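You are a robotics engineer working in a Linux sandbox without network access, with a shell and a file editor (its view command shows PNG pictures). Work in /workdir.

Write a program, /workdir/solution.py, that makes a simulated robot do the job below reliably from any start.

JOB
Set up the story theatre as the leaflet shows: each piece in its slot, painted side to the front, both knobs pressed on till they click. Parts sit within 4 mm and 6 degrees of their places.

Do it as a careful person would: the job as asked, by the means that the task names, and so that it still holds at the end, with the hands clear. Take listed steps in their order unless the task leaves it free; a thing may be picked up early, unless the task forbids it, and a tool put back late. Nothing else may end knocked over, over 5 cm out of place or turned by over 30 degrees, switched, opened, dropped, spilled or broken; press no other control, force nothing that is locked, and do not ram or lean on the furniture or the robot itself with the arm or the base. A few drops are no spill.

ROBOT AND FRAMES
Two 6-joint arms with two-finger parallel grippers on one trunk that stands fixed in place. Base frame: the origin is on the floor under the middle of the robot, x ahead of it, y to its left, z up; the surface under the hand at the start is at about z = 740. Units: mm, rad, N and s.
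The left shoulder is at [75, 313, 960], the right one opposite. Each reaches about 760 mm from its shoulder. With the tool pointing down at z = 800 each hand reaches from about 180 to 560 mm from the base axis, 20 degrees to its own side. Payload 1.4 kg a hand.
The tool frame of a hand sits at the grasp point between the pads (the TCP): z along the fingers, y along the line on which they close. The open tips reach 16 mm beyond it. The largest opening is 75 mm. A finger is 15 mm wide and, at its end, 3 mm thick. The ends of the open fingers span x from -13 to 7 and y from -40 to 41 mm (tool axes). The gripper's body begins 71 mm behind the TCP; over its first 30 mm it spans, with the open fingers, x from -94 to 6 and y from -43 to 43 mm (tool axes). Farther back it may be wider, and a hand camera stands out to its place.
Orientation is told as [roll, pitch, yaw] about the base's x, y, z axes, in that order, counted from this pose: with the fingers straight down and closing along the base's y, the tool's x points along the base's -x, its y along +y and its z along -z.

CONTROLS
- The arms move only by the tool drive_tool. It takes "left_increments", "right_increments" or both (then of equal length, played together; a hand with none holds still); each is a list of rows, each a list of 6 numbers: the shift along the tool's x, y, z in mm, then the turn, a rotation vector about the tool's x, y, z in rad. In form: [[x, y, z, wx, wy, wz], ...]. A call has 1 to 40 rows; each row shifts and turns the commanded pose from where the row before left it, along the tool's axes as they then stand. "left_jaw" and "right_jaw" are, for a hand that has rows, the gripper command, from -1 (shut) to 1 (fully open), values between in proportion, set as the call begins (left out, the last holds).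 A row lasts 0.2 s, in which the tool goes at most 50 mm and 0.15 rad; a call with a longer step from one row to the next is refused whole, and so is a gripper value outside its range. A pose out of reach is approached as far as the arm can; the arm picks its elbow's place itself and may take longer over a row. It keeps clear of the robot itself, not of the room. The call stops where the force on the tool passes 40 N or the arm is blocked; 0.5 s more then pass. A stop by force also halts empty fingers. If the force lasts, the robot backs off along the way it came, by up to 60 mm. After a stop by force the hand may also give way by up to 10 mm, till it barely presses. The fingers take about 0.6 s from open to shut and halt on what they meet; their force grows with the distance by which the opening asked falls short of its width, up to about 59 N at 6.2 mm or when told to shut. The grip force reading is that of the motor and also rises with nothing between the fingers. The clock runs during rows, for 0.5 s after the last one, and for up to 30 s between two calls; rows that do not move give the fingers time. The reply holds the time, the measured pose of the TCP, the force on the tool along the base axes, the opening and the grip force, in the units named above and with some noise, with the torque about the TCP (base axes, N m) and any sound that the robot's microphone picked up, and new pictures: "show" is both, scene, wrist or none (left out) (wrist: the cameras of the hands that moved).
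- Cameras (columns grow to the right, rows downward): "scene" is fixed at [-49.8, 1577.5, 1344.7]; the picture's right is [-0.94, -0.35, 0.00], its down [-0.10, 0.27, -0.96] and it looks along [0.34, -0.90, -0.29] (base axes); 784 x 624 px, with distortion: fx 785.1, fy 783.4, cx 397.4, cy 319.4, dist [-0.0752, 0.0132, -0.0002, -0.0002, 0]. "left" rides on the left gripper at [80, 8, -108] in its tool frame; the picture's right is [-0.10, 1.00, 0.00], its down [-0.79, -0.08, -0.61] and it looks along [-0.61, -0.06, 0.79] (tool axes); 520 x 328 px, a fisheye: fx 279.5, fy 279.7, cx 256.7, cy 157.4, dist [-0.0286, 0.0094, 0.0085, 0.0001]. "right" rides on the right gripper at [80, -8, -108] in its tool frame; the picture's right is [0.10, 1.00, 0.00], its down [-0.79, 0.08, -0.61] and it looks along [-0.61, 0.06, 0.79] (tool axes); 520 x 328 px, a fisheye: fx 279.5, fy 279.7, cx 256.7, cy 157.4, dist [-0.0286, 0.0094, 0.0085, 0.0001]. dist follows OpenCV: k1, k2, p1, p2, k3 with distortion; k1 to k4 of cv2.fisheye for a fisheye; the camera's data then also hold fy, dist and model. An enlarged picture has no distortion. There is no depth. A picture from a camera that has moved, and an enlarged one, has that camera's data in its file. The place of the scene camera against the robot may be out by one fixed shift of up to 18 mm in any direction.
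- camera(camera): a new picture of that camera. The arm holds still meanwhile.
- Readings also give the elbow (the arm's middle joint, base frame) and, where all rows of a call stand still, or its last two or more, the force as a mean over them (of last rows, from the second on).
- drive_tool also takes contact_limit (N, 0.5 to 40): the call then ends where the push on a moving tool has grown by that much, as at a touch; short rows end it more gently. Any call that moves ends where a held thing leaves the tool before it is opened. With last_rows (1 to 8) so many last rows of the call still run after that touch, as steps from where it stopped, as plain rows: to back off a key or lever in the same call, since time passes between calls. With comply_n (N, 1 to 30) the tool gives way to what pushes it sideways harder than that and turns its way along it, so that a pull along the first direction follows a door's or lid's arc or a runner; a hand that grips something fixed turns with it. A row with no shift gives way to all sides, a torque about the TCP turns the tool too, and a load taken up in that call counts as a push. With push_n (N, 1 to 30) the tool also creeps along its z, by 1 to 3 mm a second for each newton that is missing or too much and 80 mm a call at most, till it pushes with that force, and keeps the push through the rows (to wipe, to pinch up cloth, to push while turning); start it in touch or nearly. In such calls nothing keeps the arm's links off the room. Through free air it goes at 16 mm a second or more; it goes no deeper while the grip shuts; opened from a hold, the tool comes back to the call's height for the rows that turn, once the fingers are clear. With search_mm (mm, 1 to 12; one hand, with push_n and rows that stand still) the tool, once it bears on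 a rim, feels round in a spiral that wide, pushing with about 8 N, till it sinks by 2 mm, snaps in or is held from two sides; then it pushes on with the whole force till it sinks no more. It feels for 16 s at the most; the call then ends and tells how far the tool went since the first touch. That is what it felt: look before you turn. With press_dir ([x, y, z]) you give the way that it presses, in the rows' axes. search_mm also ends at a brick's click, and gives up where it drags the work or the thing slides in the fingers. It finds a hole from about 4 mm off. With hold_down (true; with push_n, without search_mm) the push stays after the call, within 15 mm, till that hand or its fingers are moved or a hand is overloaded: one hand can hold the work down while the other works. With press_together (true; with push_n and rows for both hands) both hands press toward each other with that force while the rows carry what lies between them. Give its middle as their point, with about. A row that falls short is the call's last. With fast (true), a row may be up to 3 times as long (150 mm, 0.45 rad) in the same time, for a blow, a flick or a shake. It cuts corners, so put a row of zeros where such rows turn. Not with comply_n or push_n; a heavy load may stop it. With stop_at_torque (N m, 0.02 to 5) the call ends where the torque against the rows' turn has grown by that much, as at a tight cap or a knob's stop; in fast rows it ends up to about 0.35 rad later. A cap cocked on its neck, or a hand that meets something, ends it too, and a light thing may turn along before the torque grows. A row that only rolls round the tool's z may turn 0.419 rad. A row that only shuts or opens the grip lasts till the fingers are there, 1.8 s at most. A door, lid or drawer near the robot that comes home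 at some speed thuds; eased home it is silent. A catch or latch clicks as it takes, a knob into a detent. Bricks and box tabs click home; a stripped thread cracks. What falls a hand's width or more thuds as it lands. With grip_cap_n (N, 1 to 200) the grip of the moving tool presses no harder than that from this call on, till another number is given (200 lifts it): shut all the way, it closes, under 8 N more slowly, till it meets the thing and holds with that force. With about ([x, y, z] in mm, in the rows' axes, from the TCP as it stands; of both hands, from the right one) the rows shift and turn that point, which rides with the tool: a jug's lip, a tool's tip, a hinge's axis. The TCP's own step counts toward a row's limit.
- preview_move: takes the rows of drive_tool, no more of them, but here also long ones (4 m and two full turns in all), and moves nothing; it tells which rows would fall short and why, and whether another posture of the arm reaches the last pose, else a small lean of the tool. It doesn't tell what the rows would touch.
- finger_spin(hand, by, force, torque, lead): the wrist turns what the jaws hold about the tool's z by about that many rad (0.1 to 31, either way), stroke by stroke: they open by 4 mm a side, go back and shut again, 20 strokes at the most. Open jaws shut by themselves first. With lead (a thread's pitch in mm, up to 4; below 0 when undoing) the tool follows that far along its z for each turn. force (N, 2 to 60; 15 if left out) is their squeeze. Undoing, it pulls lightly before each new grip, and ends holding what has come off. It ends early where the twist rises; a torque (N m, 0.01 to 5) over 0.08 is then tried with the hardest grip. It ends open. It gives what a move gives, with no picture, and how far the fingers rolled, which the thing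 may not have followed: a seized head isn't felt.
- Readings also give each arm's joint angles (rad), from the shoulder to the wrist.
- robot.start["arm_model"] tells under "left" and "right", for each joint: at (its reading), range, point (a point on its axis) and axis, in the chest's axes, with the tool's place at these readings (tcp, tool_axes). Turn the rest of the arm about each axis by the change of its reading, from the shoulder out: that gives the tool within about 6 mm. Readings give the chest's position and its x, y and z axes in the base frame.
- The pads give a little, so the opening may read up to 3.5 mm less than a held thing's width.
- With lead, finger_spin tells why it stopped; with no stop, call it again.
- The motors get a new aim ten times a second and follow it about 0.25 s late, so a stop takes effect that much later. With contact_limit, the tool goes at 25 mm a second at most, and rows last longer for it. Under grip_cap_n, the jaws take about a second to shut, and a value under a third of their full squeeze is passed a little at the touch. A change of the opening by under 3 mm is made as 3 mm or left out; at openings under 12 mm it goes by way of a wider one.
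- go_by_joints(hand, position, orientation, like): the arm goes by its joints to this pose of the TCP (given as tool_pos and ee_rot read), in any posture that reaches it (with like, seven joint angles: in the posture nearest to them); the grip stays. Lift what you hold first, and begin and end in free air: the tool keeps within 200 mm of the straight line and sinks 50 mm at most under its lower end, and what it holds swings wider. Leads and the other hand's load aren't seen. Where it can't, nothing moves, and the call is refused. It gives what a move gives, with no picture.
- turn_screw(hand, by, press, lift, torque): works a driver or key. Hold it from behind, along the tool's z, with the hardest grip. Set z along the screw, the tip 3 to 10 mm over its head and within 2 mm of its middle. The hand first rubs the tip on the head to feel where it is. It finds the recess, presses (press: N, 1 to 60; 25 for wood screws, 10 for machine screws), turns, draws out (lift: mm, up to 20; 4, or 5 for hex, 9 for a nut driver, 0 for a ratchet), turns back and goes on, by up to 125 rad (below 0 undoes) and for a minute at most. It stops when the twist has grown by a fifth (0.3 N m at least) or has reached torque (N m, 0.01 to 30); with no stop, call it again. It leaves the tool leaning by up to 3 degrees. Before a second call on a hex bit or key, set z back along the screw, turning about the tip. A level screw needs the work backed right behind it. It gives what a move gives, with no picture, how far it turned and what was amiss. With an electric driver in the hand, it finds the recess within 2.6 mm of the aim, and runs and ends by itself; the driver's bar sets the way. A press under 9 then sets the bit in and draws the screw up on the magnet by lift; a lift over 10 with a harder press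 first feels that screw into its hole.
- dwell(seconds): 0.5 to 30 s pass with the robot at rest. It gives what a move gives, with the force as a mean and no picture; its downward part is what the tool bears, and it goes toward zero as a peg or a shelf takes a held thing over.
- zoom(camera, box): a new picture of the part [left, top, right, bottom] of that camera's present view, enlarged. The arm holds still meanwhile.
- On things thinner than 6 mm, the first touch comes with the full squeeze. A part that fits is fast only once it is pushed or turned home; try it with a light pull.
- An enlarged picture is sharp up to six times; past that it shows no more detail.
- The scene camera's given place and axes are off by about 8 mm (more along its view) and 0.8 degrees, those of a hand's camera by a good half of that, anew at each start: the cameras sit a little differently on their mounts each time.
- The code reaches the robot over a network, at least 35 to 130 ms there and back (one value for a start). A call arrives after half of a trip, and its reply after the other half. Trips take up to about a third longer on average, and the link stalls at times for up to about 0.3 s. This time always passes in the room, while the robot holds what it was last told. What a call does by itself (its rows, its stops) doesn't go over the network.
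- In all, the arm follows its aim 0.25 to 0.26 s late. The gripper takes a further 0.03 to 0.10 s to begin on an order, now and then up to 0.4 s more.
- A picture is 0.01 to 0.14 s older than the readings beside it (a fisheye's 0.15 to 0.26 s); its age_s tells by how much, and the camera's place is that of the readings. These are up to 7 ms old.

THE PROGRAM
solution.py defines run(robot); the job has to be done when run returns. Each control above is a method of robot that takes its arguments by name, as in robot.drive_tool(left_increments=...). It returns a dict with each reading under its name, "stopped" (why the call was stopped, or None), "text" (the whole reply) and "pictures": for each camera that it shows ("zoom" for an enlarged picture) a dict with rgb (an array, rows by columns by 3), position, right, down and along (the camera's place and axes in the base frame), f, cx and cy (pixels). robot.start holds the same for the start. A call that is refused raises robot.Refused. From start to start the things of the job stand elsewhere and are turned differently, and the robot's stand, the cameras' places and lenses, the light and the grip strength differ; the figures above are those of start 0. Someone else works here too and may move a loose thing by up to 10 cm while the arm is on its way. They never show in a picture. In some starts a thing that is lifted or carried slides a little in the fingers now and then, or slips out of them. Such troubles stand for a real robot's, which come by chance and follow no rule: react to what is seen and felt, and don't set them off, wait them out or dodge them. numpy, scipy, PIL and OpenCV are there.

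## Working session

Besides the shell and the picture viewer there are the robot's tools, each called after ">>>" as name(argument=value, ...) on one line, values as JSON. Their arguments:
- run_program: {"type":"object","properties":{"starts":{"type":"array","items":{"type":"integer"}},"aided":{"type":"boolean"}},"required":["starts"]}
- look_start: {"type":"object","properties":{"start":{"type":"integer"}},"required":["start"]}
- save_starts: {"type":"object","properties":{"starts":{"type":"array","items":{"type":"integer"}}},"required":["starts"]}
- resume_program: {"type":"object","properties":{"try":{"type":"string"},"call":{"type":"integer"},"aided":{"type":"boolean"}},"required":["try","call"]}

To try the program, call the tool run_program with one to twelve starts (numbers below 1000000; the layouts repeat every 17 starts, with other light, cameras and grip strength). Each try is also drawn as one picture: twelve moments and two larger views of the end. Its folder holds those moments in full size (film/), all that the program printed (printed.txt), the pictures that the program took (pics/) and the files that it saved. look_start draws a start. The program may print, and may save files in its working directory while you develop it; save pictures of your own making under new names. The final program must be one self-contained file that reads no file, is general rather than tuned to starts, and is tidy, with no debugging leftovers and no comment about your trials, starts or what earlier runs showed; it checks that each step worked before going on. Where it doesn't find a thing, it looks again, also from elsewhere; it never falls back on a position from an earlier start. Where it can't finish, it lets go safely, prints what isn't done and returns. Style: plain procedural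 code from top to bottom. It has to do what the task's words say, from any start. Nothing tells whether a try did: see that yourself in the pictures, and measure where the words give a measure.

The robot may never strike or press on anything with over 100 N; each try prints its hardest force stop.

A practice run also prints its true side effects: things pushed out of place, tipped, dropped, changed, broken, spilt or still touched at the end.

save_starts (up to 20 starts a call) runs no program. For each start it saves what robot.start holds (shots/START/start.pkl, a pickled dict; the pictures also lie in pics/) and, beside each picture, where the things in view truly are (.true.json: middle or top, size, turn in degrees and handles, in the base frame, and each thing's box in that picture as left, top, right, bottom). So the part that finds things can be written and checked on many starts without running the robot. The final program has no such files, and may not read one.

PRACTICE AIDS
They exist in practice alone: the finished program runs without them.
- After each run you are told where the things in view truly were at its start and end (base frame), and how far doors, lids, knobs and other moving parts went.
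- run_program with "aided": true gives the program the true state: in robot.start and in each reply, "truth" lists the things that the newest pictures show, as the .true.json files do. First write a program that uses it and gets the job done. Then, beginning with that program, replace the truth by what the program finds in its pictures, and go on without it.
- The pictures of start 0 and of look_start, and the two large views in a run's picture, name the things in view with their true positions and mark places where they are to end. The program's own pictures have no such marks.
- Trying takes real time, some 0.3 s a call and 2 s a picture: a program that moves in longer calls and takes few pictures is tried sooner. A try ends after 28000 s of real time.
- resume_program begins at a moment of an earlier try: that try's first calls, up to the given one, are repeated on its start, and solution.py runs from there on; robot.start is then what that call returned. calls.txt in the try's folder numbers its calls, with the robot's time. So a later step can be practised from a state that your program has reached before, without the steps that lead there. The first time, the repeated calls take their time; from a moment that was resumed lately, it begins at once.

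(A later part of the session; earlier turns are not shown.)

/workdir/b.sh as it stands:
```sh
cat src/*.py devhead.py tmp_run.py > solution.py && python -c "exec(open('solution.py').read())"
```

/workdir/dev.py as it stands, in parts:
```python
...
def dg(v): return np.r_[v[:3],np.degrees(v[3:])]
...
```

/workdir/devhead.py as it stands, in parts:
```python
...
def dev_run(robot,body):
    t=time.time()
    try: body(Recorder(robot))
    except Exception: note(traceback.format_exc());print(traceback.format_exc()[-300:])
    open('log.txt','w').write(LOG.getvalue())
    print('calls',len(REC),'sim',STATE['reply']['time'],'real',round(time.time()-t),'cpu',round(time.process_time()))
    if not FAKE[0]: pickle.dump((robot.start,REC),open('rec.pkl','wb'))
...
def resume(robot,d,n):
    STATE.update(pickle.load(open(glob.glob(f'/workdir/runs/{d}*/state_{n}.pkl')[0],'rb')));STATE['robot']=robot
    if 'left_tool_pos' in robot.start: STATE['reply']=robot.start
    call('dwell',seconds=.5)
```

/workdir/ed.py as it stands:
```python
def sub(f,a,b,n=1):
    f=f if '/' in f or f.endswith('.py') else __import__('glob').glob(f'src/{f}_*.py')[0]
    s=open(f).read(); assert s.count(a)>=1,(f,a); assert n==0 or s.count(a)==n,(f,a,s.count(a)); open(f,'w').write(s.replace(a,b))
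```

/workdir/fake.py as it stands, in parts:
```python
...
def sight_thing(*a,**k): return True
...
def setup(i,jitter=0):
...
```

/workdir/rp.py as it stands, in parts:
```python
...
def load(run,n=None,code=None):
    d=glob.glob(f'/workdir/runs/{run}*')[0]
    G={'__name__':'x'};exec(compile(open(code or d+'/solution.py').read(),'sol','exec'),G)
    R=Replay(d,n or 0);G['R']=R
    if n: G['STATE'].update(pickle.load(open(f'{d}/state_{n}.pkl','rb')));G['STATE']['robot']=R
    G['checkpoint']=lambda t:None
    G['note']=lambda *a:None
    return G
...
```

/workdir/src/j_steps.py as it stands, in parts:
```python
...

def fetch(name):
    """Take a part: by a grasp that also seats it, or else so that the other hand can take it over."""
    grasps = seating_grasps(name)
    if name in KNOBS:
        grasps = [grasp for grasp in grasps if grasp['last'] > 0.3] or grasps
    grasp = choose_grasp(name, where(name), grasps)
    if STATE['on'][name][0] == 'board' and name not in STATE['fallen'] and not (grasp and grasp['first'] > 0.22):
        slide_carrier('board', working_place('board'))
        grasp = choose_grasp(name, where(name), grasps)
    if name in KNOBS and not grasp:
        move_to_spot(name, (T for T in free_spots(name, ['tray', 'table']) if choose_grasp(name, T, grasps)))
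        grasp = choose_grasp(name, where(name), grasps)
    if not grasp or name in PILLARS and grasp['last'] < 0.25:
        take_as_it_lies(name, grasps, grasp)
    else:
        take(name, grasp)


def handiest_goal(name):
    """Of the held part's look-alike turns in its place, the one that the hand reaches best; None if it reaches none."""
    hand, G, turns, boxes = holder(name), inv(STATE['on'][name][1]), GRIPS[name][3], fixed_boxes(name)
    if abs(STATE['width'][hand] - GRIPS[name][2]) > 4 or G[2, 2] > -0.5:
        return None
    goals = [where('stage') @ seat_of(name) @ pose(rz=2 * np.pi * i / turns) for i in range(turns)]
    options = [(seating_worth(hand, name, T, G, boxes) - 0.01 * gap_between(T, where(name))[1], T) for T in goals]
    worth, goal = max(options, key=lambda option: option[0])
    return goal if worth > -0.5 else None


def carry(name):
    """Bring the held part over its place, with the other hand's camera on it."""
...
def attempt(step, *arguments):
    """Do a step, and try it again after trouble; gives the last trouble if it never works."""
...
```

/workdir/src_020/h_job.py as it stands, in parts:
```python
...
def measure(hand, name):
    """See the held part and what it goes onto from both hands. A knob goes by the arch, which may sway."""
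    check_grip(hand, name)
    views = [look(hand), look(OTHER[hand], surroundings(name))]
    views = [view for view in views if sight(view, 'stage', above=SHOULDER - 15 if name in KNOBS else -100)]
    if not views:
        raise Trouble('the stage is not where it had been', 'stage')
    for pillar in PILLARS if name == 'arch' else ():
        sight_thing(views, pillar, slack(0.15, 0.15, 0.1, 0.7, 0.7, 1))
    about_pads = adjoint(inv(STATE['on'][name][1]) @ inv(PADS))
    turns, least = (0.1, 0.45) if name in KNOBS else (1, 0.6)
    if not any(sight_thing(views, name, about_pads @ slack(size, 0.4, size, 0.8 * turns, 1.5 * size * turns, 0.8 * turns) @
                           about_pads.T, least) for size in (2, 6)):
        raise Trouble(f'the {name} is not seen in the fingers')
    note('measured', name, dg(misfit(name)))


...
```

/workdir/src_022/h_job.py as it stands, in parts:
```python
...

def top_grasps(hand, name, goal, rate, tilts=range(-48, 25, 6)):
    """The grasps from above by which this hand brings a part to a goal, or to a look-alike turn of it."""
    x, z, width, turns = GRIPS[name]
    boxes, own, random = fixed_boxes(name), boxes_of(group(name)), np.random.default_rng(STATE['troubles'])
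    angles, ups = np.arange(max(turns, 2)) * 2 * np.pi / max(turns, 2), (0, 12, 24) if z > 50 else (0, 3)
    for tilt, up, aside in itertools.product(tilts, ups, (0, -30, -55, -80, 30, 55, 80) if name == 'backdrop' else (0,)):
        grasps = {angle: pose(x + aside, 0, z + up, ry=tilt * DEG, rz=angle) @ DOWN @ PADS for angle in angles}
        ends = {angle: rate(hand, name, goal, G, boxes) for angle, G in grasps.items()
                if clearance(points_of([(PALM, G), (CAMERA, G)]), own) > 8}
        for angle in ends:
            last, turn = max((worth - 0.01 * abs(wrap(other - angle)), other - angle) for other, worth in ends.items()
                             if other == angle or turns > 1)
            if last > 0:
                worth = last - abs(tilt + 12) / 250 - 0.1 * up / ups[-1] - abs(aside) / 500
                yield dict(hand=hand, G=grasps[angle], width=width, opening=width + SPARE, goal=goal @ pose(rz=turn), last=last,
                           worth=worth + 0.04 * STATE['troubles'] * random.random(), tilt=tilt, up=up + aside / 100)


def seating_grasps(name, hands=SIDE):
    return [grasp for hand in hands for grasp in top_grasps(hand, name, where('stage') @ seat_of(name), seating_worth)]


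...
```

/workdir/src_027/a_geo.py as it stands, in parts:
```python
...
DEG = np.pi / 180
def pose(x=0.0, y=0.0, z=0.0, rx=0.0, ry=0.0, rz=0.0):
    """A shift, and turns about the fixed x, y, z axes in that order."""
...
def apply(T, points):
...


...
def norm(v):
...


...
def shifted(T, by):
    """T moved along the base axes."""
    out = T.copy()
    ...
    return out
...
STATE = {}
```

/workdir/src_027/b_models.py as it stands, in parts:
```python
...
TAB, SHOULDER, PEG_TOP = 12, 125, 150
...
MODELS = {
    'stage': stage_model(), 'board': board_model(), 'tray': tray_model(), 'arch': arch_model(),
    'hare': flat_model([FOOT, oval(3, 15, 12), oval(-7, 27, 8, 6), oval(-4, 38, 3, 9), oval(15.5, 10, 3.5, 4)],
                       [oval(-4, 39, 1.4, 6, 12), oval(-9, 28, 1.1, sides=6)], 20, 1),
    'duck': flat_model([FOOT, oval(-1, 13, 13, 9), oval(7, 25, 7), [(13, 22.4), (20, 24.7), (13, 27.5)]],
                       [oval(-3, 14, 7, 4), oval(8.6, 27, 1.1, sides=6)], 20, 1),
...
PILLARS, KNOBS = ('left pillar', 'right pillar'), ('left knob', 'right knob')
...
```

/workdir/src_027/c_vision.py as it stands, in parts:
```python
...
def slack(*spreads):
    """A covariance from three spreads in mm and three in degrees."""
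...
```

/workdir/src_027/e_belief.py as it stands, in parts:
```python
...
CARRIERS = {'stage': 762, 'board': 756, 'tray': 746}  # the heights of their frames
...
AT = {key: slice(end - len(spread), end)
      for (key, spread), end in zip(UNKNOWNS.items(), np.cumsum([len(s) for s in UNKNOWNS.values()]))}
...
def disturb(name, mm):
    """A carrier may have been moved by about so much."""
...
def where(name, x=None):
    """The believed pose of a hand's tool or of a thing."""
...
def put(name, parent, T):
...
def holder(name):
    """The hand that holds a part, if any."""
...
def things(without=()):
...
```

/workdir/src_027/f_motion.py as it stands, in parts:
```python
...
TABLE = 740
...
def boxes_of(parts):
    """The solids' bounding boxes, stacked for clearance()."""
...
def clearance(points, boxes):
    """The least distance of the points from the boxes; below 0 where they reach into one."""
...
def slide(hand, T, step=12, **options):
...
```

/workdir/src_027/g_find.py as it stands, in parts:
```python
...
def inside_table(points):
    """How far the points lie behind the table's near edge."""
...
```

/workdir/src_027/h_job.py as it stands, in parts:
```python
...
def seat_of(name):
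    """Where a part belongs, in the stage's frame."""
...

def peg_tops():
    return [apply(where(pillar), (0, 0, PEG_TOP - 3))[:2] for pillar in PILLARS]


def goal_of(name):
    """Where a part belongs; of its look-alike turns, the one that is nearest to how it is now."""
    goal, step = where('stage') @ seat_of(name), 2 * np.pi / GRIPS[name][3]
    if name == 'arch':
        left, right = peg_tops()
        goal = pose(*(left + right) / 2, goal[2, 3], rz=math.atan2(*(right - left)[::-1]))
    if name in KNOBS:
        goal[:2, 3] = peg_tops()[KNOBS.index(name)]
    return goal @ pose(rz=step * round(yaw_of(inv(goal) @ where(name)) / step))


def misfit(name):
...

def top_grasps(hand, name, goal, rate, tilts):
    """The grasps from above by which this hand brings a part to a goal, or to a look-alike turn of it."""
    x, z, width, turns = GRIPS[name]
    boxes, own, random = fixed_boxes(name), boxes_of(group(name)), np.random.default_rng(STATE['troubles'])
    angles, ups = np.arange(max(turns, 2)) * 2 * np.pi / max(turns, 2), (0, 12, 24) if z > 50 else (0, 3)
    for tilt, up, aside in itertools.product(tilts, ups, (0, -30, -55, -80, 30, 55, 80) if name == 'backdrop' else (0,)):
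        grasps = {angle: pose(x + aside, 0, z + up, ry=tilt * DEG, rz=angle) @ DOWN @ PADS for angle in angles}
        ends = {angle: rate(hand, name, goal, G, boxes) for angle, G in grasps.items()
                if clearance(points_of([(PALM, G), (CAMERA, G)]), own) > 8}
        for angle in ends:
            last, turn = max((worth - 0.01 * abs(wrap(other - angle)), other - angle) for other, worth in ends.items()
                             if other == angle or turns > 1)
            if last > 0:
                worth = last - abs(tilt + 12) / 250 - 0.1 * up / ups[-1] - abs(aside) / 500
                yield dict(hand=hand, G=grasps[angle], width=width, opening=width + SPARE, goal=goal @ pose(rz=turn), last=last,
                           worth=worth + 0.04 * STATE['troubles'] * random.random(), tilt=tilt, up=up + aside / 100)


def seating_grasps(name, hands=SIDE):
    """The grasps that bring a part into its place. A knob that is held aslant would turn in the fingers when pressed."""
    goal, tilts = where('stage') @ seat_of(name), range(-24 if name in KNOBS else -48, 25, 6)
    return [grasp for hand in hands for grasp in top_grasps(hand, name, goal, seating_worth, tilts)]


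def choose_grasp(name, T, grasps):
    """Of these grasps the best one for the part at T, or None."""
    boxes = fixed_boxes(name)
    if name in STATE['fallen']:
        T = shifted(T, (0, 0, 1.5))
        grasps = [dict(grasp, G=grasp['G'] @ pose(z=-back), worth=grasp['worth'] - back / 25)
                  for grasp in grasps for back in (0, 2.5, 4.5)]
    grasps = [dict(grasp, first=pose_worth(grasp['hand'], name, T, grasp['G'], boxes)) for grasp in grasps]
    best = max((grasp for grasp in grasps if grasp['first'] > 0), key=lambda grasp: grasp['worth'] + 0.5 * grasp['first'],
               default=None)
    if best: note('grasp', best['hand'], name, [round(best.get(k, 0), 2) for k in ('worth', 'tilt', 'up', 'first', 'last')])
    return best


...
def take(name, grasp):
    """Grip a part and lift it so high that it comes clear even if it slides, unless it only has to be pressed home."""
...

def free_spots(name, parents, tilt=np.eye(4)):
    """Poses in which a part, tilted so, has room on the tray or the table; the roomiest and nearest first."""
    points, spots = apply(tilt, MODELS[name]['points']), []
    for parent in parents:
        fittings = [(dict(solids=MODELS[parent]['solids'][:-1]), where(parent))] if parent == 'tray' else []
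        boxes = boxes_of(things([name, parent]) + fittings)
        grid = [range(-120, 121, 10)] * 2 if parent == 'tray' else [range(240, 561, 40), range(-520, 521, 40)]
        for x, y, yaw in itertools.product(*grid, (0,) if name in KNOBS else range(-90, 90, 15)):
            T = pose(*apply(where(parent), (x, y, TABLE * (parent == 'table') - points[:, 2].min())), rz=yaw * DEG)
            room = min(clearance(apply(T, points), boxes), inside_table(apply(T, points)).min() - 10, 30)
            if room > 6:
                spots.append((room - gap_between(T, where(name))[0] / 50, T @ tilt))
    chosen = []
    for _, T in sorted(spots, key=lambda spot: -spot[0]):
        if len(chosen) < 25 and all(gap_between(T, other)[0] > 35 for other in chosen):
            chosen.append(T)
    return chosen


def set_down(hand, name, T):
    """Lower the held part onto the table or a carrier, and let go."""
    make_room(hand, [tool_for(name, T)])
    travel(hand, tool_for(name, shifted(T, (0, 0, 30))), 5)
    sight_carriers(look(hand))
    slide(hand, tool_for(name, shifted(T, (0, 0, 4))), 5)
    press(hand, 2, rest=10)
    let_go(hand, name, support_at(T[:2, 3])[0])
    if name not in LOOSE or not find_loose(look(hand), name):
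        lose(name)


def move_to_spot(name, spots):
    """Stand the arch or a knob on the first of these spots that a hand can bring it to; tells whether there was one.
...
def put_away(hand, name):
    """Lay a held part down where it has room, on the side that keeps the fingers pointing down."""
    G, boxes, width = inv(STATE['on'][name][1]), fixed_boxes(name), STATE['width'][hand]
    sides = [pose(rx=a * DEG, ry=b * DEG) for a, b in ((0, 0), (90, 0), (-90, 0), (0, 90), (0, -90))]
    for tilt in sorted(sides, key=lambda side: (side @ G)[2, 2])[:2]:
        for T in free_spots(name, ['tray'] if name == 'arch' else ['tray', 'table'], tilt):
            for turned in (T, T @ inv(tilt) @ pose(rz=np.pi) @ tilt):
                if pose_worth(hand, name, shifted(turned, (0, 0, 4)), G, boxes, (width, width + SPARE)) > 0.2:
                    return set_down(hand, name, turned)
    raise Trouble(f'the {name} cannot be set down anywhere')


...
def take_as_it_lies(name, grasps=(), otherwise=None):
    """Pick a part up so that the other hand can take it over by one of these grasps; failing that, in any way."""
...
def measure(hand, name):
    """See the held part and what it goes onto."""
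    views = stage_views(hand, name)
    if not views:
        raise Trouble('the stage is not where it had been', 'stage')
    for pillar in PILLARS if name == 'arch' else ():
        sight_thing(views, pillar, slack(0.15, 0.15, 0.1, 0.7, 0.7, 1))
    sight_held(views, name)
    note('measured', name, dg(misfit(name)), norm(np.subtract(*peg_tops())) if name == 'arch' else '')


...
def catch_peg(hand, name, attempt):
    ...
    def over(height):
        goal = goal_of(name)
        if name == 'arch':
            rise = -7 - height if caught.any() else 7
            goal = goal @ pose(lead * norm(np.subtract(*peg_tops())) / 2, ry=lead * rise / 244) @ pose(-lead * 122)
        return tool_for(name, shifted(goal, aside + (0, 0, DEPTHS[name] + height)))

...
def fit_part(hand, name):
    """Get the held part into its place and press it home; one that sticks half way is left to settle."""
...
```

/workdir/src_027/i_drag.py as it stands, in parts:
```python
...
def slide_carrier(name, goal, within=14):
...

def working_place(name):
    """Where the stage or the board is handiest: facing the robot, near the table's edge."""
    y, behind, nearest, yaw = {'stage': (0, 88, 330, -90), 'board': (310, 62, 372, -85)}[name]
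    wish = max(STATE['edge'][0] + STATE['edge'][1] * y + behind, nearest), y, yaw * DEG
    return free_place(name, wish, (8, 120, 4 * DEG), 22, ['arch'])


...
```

```bash
cd /workdir && cat > e2.py <<'E'
from ed import sub
sub('h','''def peg_tops():
    return [apply(where(pillar), (0, 0, PEG_TOP - 3))[:2] for pillar in PILLARS]


''','')
sub('h',"""    if name == 'arch':
        left, right = peg_tops()
        goal = pose(*(left + right) / 2, goal[2, 3], rz=math.atan2(*(right - left)[::-1]))
    if name in KNOBS:
        goal[:2, 3] = peg_tops()[KNOBS.index(name)]
""","")
sub('h',"""    for pillar in PILLARS if name == 'arch' else ():
        sight_thing(views, pillar, slack(0.15, 0.15, 0.1, 0.7, 0.7, 1))
""","")
sub('h',"dg(misfit(name)), norm(np.subtract(*peg_tops())) if name == 'arch' else '')","dg(misfit(name)))")
sub('h',"pose(lead * norm(np.subtract(*peg_tops())) / 2, ry","pose(lead * 122, ry")
sub('h',"def top_grasps(hand, name, goal, rate, tilts):","def top_grasps(hand, name, goal, rate, tilts=range(-48, 25, 6)):")
sub('h',"""    \"\"\"The grasps that bring a part into its place. A knob that is held aslant would turn in the fingers when pressed.\"\"\"
    goal, tilts = where('stage') @ seat_of(name), range(-24 if name in KNOBS else -48, 25, 6)
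    return [grasp for hand in hands for grasp in top_grasps(hand, name, goal, seating_worth, tilts)]
""","""    return [grasp for hand in hands for grasp in top_grasps(hand, name, where('stage') @ seat_of(name), seating_worth)]
""")
s=open('src/h_job.py').read()
a=s.index('def free_spots');b=s.index('def set_down')
s=s[:a]+'''def free_spots(name, parents, tilt=np.eye(4)):
    """Poses in which a part, tilted so, has room on the tray or the table; on each, the roomiest and nearest first."""
    points, now = apply(tilt, MODELS[name]['points']), where(name)[:3, 3]
    for parent in parents:
        fittings = [(dict(solids=MODELS[parent]['solids'][:-1]), where(parent))] if parent == 'tray' else []
        boxes, spots, given = boxes_of(things([name, parent]) + fittings), [], np.zeros((1, 3))
        grid = [range(-120, 121, 10)] * 2 if parent == 'tray' else [range(240, 561, 20), range(-520, 521, 40)]
        for x, y, yaw in itertools.product(*grid, (0,) if name in KNOBS else range(-90, 90, 15)):
            T = pose(*apply(where(parent), (x, y, TABLE * (parent == 'table') - points[:, 2].min())), rz=yaw * DEG)
            room = min(clearance(apply(T, points), boxes), inside_table(apply(T, points)).min() - 10, 30)
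            if room > 6:
                spots.append((room - norm(T[:3, 3] - now) / 50, T @ tilt))
        for _, T in sorted(spots, key=lambda spot: -spot[0]):
            if norm(given - T[:3, 3]).min() > 35:
                given = np.r_[given, [T[:3, 3]]]
                yield T


'''+s[b:]
open('src/h_job.py','w').write(s)
sub('h',"free_spots(name, ['tray'] if name == 'arch' else ['tray', 'table'], tilt)","free_spots(name, ['tray', 'table'], tilt)")
sub('i',"def working_place(name):","def working_place(name, farther=0):")
sub('i',"+ behind, nearest), y, yaw * DEG","+ behind, nearest) + farther, y, yaw * DEG")
s=open('src/j_steps.py').read()
a=s.index('def fetch');b=s.index('def handiest_goal')
s=s[:a]+'''def bring_board(name, grasps):
    """Slide the board to where a piece in it is easier to take, if it is hard to take now."""
    def ease(place):
        STATE['x'][AT['board']] = place
        grasp = choose_grasp(name, where(name), grasps)
        STATE['x'][AT['board']] = now
        return min(grasp['first'], 0.3) if grasp else 0

    now = STATE['x'][AT['board']].copy()
    if ease(now) < 0.22:
        best = max((working_place('board', farther) for farther in (0, 30, 60)), key=ease)
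        if ease(best) > ease(now) + 0.03:
            slide_carrier('board', best)


def bring_knob(name, grasps):
    """A knob that is held aslant turns in the fingers when it is pressed: stand it where a hand can take it more steeply.

    Gives the grasps that are left to choose from."""
    steep = [grasp for grasp in grasps if grasp['G'][2, 2] < -0.9 and grasp['last'] > 0.3]
    if not choose_grasp(name, where(name), steep):
        move_to_spot(name, (T for T in free_spots(name, ['tray', 'table']) if choose_grasp(name, T, steep, 0.2)))
    return steep if choose_grasp(name, where(name), steep) else grasps


def fetch(name):
    """Take a part: by a grasp that also seats it, or else so that the other hand can take it over."""
    grasps = seating_grasps(name)
    if name in KNOBS:
        grasps = bring_knob(name, grasps)
    elif STATE['on'][name][0] == 'board' and name not in STATE['fallen']:
        bring_board(name, grasps)
    grasp = choose_grasp(name, where(name), grasps)
    if not grasp or name in PILLARS and grasp['last'] < 0.25:
        take_as_it_lies(name, grasps, grasp)
    else:
        take(name, grasp)


'''+s[b:]
open('src/j_steps.py','w').write(s)
sub('h','''def choose_grasp(name, T, grasps):
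    """Of these grasps the best one for the part at T, or None."""''','''def choose_grasp(name, T, grasps, least=0):
    """Of these grasps the best one that reaches the part at T at least so well, or None."""''')
sub('h',"if grasp['first'] > 0), key","if grasp['first'] > least), key")
E
python3 e2.py && sh b.sh && cat fake.py && cat > t30.py <<'E'
exec(open('fake.py').read())
def note(*a):
    if a[0] in('way','grasp','TROUBLE','meeting','SHORT'): print(*a)
for r,n,name in ((71,79,'duck'),(70,606,'left knob')):
    rb=setup(r%17);S=pickle.load(open(f'runs/027_start{r}/state_{n}.pkl','rb'))
    for c in CARRIERS: STATE['x'][AT[c]]=S['x'][AT[c]]
    for k in('on','edge','stage place','board was'): STATE[k]=S[k]
    t=time.time();print(attempt(install,name),time.time()-t)
E
python3 t30.py
```

```text
"""Kinematic stand-in for the robot: no vision, no physics. Tests the planners."""
exec(open('/workdir/dev.py').read())
import lay,sys,traceback
VERB=[0]
def note(*a):
    if VERB[0]: print('  ',*[np.round(x,2) if isinstance(x,float) else x for x in a if not isinstance(x,dict)])
def de(A,B): return dg(untwist(inv(A)@B))
def checkpoint(t): pass
def forces(h): return 0
class Fake:
    class Refused(Exception): pass
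    def __init__(s,i):
        s.start=pickle.load(open(f'/workdir/shots/{i%17}/start.pkl','rb'));s.r={k:v for k,v in s.start.items() if k!='pictures'};s.calls=0;s.pics=0;s.t=0;s.short=0
    def drive_tool(s,**k):
        s.calls+=1;r=dict(s.r);r['stopped']=None
        for h in SIDE:
            if h+'_increments' in k:
                T=pose(*r[h+'_tool_pos'],*r[h+'_ee_rot'])@DOWN
                assert len(k[h+'_increments'])<=40
                for row in k[h+'_increments']:
                    assert norm(row[:3])<=50 and norm(row[3:])<=.15,row
                    T=T@twist(np.array(row));s.t+=.2
                q,m=inverse(h,T)
                if m<0: s.short+=1;note('SHORT',h,m,q,[f.name for f in traceback.extract_stack()][-6:-3])
                sd=SIDE[h]
                r[h+'_tool_pos']=T[:3,3].tolist();r[h+'_ee_rot']=Rotation.from_matrix((T@inv(DOWN))[:3,:3]).as_euler('xyz').tolist()
                r[h+'_joint angles']=[-sd*q[0],q[1],0,q[2],q[3],sd*q[4]+np.pi/2,sd*q[5]]
                if h+'_jaw' in k:
                    g=(k[h+'_jaw']+1)*37.5;r[h+'_finger_gap']=g if g>0 else STATE['w']-.7 if STATE.get('mode')!='pinch' else r[h+'_finger_gap']-(SPARE if abs(r[h+'_finger_gap']-24)<.01 else 4.5)-.7
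        s.r=r;return r
    def dwell(s,**k): return s.r
def look(hand,points=None):
    STATE['robot'].pics+=1;return dict(hand=hand)
def sight(*a,**k): return True
def sight_thing(*a,**k): return True
_ps=pinch_and_slide
def pinch_and_slide(*a,**k):
    STATE['mode']='pinch'
    try: return _ps(*a,**k)
    finally: STATE['mode']=None
def setup(i,jitter=0):
    rb=Fake(i);STATE.clear();start_belief(rb);rng=np.random.default_rng(i)
    T=lay.things(i%17);g=lambda n:[t for t in T if t['name']==n]
    P=lambda t,z:pose(*t['centre'][:2],z,rz=t['yaw']*DEG)
    pl=sorted(g('stage pillar'),key=lambda t:-t['centre'][1])[0]
    W={'stage':P(g('theatre stage')[0],0),'board':P(g('meadow backdrop')[0],0)@pose(0,-115),'tray':P(pl,0)@pose(5,-70)}
    for n,X in W.items(): STATE['x'][AT[n]]=*X[:2,3],yaw_of(X);STATE['found'].add(n)
    for name,(_,_,_,x,y) in SLOTS.items(): STATE['on'][name]=('board',pose(x,y))
    STATE['on'].update(zip(PILLARS,[('tray',pose(x,70,14)) for x in (-5,75)]))
    for n,t in zip(('arch',*KNOBS),g('stage arch')+sorted(g('round knob'),key=lambda t:-t['centre'][1])):
        par,z=support_at(t['centre'][:2]);put(n,par,P(t,z))
    STATE['edge']=(min(apply(where(n),MODELS[n]['points'])[:,0].min() for n in (*CARRIERS,"arch"))-35,0)
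    return rb
def plan_picture(ways=()):
    im=np.full((560,1300,3),255,np.uint8);f=lambda p:np.int32(np.c_[650-p[:,1],760-p[:,0]])
    def R(n,T,c): cv2.polylines(im,[f(apply(T,np.c_[box(MODELS[n]['low'][0],MODELS[n]['high'][0],MODELS[n]['low'][1],MODELS[n]['high'][1]),np.zeros(4)]))],True,c,2)
    for n,w in ways:
        for p in w[::4]: R(n,flat_pose(n,p),(0,200,0))
    for n in list(STATE['found'])+list(STATE['on']): R(n,where(n),(0,0,0))
    cv2.line(im,(0,int(760-STATE['edge'][0])),(1300,int(760-STATE['edge'][0])),(0,0,255),2)
    return im

def press(hand,force,moves=(),rest=4,**o):
    name=riders(hand)[0]
    return drive(hand,[read_tool(hand)@T for T in moves],rest)
def fit_part(hand,name):
    if name in SLOTS or name in PILLARS: insert_tab(hand,name,0)
    slide(hand,tool_for(name,goal_of(name)))
    if name in KNOBS: STATE['clicked'].add(name)
def find_loose(view,name,least=0):
    T=where(name);p,z=support_at(T[:2,3]);put(name,p,pose(*T[:2,3],z,rz=yaw_of(T)));return True
_g0=grip
def grip(name,grasp):
    STATE['w']=grasp['width'];return _g0(name,grasp)
grasp left duck [np.float64(0.34), -30, 0.0, np.float64(0.15), np.float64(0.42)]
grasp left duck [np.float64(0.43), -12, 0.0, np.float32(0.44), np.float64(0.43)]
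grasp left duck [np.float64(0.43), -12, 0.0, np.float32(0.44), np.float64(0.43)]
grasp left duck [np.float64(0.43), -12, 0.0, np.float32(0.44), np.float64(0.43)]
way board 8 21.855303011749186
grasp left duck [np.float64(0.43), -12, 0.0, np.float32(0.44), np.float64(0.43)]
None 5.309706211090088
grasp left left knob [np.float64(0.24), -24, 3.0, np.float32(0.4), np.float64(0.38)]
grasp right left knob [np.float64(0.38), -12, 0.0, np.float32(0.39), np.float64(0.38)]
grasp left left knob [np.float64(0.24), -24, 3.0, np.float32(0.41), np.float64(0.38)]
grasp left left knob [np.float64(0.24), -24, 3.0, np.float32(0.41), np.float64(0.38)]
None 12.952365636825562
```

```bash
cd /workdir && python3 - <<'E'
from ed import sub
sub('j',"""    steep = [grasp for grasp in grasps if grasp['G'][2, 2] < -0.9 and grasp['last'] > 0.3]
    if not choose_grasp(name, where(name), steep):
        move_to_spot(name, (T for T in free_spots(name, ['tray', 'table']) if choose_grasp(name, T, steep, 0.2)))
    return steep if choose_grasp(name, where(name), steep) else grasps
""","""    for slant in (20 * DEG, 26 * DEG):
        steep = [grasp for grasp in grasps if -grasp['G'][2, 2] > math.cos(slant) and grasp['last'] > 0.3]
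        spots = (T for T in free_spots(name, ['tray', 'table']) if choose_grasp(name, T, steep, 0.2))
        if choose_grasp(name, where(name), steep) or move_to_spot(name, spots):
            return steep
    return grasps
""")
E
python3 t30.py | tail -3; for d in runs/027*; do grep "^\[[0-9]*\] knob" $d/log.txt | awk '{n=substr($1,2)+0; if(p&&n!=p+1)print l; l=$0;p=n} END{print l}' | cut -c1-100; done
cat > tmp_run.py <<'E'


def body(robot):
    resume(robot,'027_start67',510)
    name='arch';hand=holder(name)
    for p in PILLARS: put(p,'stage',goal_of(p))
    for STATE['troubles'] in range(7):
        carry(name)
        n=len(REC)
        try: fit_part(hand,name)
        except Trouble as t: note('TROUBLE',t)
        note('RESULT',len(REC)-n,dg(misfit(name)))
        slide(hand,shifted(where(hand),(0,0,55)),2)
        disturb('stage',3)


def run(robot):
    dev_run(robot, body)
E
sh b.sh
```

```text
grasp right left knob [np.float64(0.38), -12, 0.0, np.float32(0.39), np.float64(0.38)]
grasp left left knob [np.float64(0.36), -18, 0.0, np.float32(0.3), np.float64(0.38)]
None 7.650073766708374
[613] knob 6 [-1.32 -3.16 -0.14 -0.95  0.36  0.18] [-0.71 -0.73  8.08] None
[657] knob 18 [-0.34  0.08 -0.46  0.11  0.21 -0.09] [-0.36 -0.27 18.31] None
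[609] knob 10 [ 3.95 -4.55  0.44 -1.08 -0.96  0.03] [-1.7  -2.79 11.4 ] None
[645] knob 18 [ 0.28 -0.51 -0.03 -0.    0.05 -0.  ] [ 0.62  0.88 19.59] None
[676] knob 18 [-3.    2.   -3.07  0.58  0.96 -0.17] [-0.29 -0.67 18.47] None
[705] knob 10 [-0.28  0.23  0.45 -0.19  0.35  0.  ] [ 0.6   1.45 11.38] None
[624] knob 6 [-3.57 -0.35 -0.05 -0.09  0.78  0.05] [-2.33 -4.    6.99] None
[656] knob 14 [ 0.52 -1.3   0.17 -0.14 -0.08  0.41] [ 1.23  0.62 15.62] None

[646] knob 18 [-3.4  -0.66 -2.11 -0.09  0.65 -0.23] [-2.13 -2.98 18.49] None
[680] knob 18 [-0.2  -0.75 -0.4  -0.39  0.19 -0.15] [ 0.1  -0.75 19.03] None
[605] knob 14 [-0.09  0.68  1.35  0.19 -0.29 -0.07] [-0.43 -0.63 16.24] None
[635] knob 10 [ 0.2  -0.44  0.6   0.14 -0.13  0.19] [ 0.23 -1.8  10.84] None
[775] knob 18 [ 0.63  0.23 -3.09 -0.   -0.26  0.18] [ 0.67 -0.86 18.48] None
[906] knob 14 [ 2.18  0.35  0.17  0.03 -0.37  0.25] [-1.69  0.88 14.97] None
[935] knob 14 [-0.83  0.43  0.02  0.15 -0.04  0.26] [ 0.3   1.04 14.95] None
[703] knob 14 [-2.   -0.68 -0.58 -0.13  0.62 -0.22] [-1.06 -1.92 14.88] None
[735] knob 6 [ 0.25  0.41  0.84 -0.    0.38  0.07] [-0.78 -0.91  8.39] None
[665] knob 6 [-4.27  2.28  0.51  0.59  1.24  0.25] [-2.13 -3.74  7.18] None
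[696] knob 10 [ 0.58 -0.2   0.44  0.02 -0.13  0.06] [-0.38 -0.38 11.84] None
[650] knob 18 [-3.34  1.28 -1.98  0.41  0.91  0.3 ] [-0.73 -1.58 19.19] None
[683] knob 10 [ 0.14 -0.05  0.66 -0.07 -0.16  0.1 ] [-1.14 -0.88 11.89] None
```

>>> resume_program(try="027_start67", call=510)

```text
start 67: the program ran to its end; ended at 1498 s after 246 calls; force stops 0; side effects: theatre arch is still touched; picture: runs/028_start67/film.png
truly, at the start (base frame, mm): theatre stage middle [356.0, 142.0, 751.0], turned 90.0 degrees; toy sheep middle [321.0, 507.0, 767.0], turned -81.0 degrees; toy duck middle [333.0, 430.0, 766.0], turned -81.0 degrees; toy hare middle [345.0, 356.0, 773.0], turned -81.0 degrees; apple tree middle [389.0, 526.0, 797.0], turned -81.0 degrees; meadow gate middle [402.0, 442.0, 774.0], turned -81.0 degrees; toy barn middle [415.0, 358.0, 788.0], turned -81.0 degrees; meadow backdrop middle [560.0, 466.0, 812.0], turned -81.0 degrees; left stage curtain middle [474.0, 503.0, 810.0], turned -81.0 degrees; right stage curtain middle [489.0, 405.0, 810.0], turned -81.0 degrees; stage arch middle [484.0, -140.0, 766.0], turned 8.0 degrees; stage pillar middle [563.0, -205.0, 829.0], turned -82.0 degrees; stage pillar middle [573.0, -284.0, 829.0], turned -82.0 degrees; round knob middle [424.0, -224.0, 757.0], turned -82.0 degrees; round knob middle [435.0, -303.0, 757.0], turned -82.0 degrees; scenery board middle [447.0, 449.0, 748.0], turned -81.0 degrees
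truly, at the end (base frame, mm): theatre stage middle [343.0, 92.0, 751.0], turned -91.0 degrees; toy sheep middle [328.0, 141.0, 773.0], turned -91.0 degrees; toy duck middle [327.0, 91.0, 772.0], turned -90.0 degrees; toy hare middle [327.0, 44.0, 779.0], turned -91.0 degrees; apple tree middle [366.0, 160.0, 803.0], turned -91.0 degrees; meadow gate middle [365.0, 94.0, 780.0], turned -91.0 degrees; toy barn middle [364.0, 26.0, 794.0], turned -91.0 degrees; meadow backdrop middle [404.0, 91.0, 818.0], turned -91.0 degrees; left stage curtain middle [289.0, 182.0, 816.0], turned -91.0 degrees; right stage curtain middle [286.0, 4.0, 816.0], turned -90.0 degrees; stage arch middle [287.0, 97.0, 948.0], turned 89.0 degrees; stage pillar middle [290.0, 215.0, 831.0], turned -1.0 degrees; stage pillar middle [286.0, -29.0, 831.0], turned -1.0 degrees; round knob middle [424.0, -224.0, 757.0], turned -82.0 degrees; round knob middle [435.0, -303.0, 757.0], turned -82.0 degrees; scenery board middle [446.0, 445.0, 748.0], turned -82.0 degrees
calls 246 sim 1497.6 real 1232 cpu 46
```

```bash
cd /workdir && grep "RESULT\|TROUBLE\|over " runs/028_start67/log.txt | cut -c1-220; cat tmp_run.py; cat b.sh; wc -l src/*.py
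```

```text
[17] over -1 [False False] [-1.94 -0.75 -0.45  0.28 -0.26 -0.03]
[28] over 1 [ True False] [-0.41  0.52 -0.23 -0.2  -0.    0.18]
[39] over 1 [ True False] [ 0.26 -0.09  0.26  0.05  0.24  0.11]
[47] RESULT 39 [ 4.74 -2.94  1.45 -0.61 -0.01  0.04]
[61] over -1 [False False] [-0.3  -0.61 -0.15  0.07 -0.15 -0.01]
[69] RESULT 15 [ 1.11 -1.81  0.   -0.02 -0.19 -0.06]
[79] over -1 [False False] [-0.11  0.11 -0.61  0.3   0.06 -0.03]
[87] RESULT 12 [ 4.4  -2.75  1.31 -0.59  0.52 -0.2 ]
[97] over -1 [False False] [-0.5   0.24  0.38  0.03 -0.35 -0.11]
[105] RESULT 13 [ 7.45 -2.86  1.67 -0.13  0.04  0.1 ]
[114] over -1 [False False] [-0.36  0.27 -0.26 -0.12 -0.16  0.03]
[122] RESULT 12 [ 8.64 -1.77  1.05 -0.12 -0.08 -0.05]
[135] over -1 [False False] [-0.15  0.24 -0.41 -0.21  0.04  0.07]
[148] over -1 [False False] [ 0.21  0.59  0.12 -0.1  -0.02  0.06]
[158] over 1 [False False] [ 0.42 -0.13 -0.47  0.03  0.36 -0.03]
[172] over -1 [False  True] [ 0.57 -0.11  0.8  -0.1   0.05  0.17]
[182] over -1 [False  True] [ 0.26 -0.1  -0.08  0.14  0.12 -0.21]
[191] over -1 [False  True] [-0.06 -0.39 -0.21  0.06  0.12 -0.11]
[203] over -1 [False  True] [-0.07  0.08 -0.38 -0.14 -0.21  0.25]
[211] RESULT 84 [ 7.98 -1.52  0.32  0.43 -0.27  0.21]
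[225] over -1 [False False] [ 0.21  0.25  0.1  -0.13 -0.21  0.11]
[237] over -1 [False False] [-0.32  0.23 -0.13 -0.04 -0.22  0.09]
[245] RESULT 29 [ 9.23 -2.31  0.74  0.26 -0.27 -0.11]


def body(robot):
    resume(robot,'027_start67',510)
    name='arch';hand=holder(name)
    for p in PILLARS: put(p,'stage',goal_of(p))
    for STATE['troubles'] in range(7):
        carry(name)
        n=len(REC)
        try: fit_part(hand,name)
        except Trouble as t: note('TROUBLE',t)
        note('RESULT',len(REC)-n,dg(misfit(name)))
        slide(hand,shifted(where(hand),(0,0,55)),2)
        disturb('stage',3)


def run(robot):
    dev_run(robot, body)
cat src/*.py devhead.py tmp_run.py > solution.py && python -c "exec(open('solution.py').read())"
    84 src/a_geo.py
   220 src/b_models.py
   202 src/c_vision.py
    89 src/d_arm.py
   208 src/e_belief.py
   177 src/f_motion.py
   329 src/g_find.py
   584 src/h_job.py
   204 src/i_drag.py
   170 src/j_steps.py
  2267 total
```

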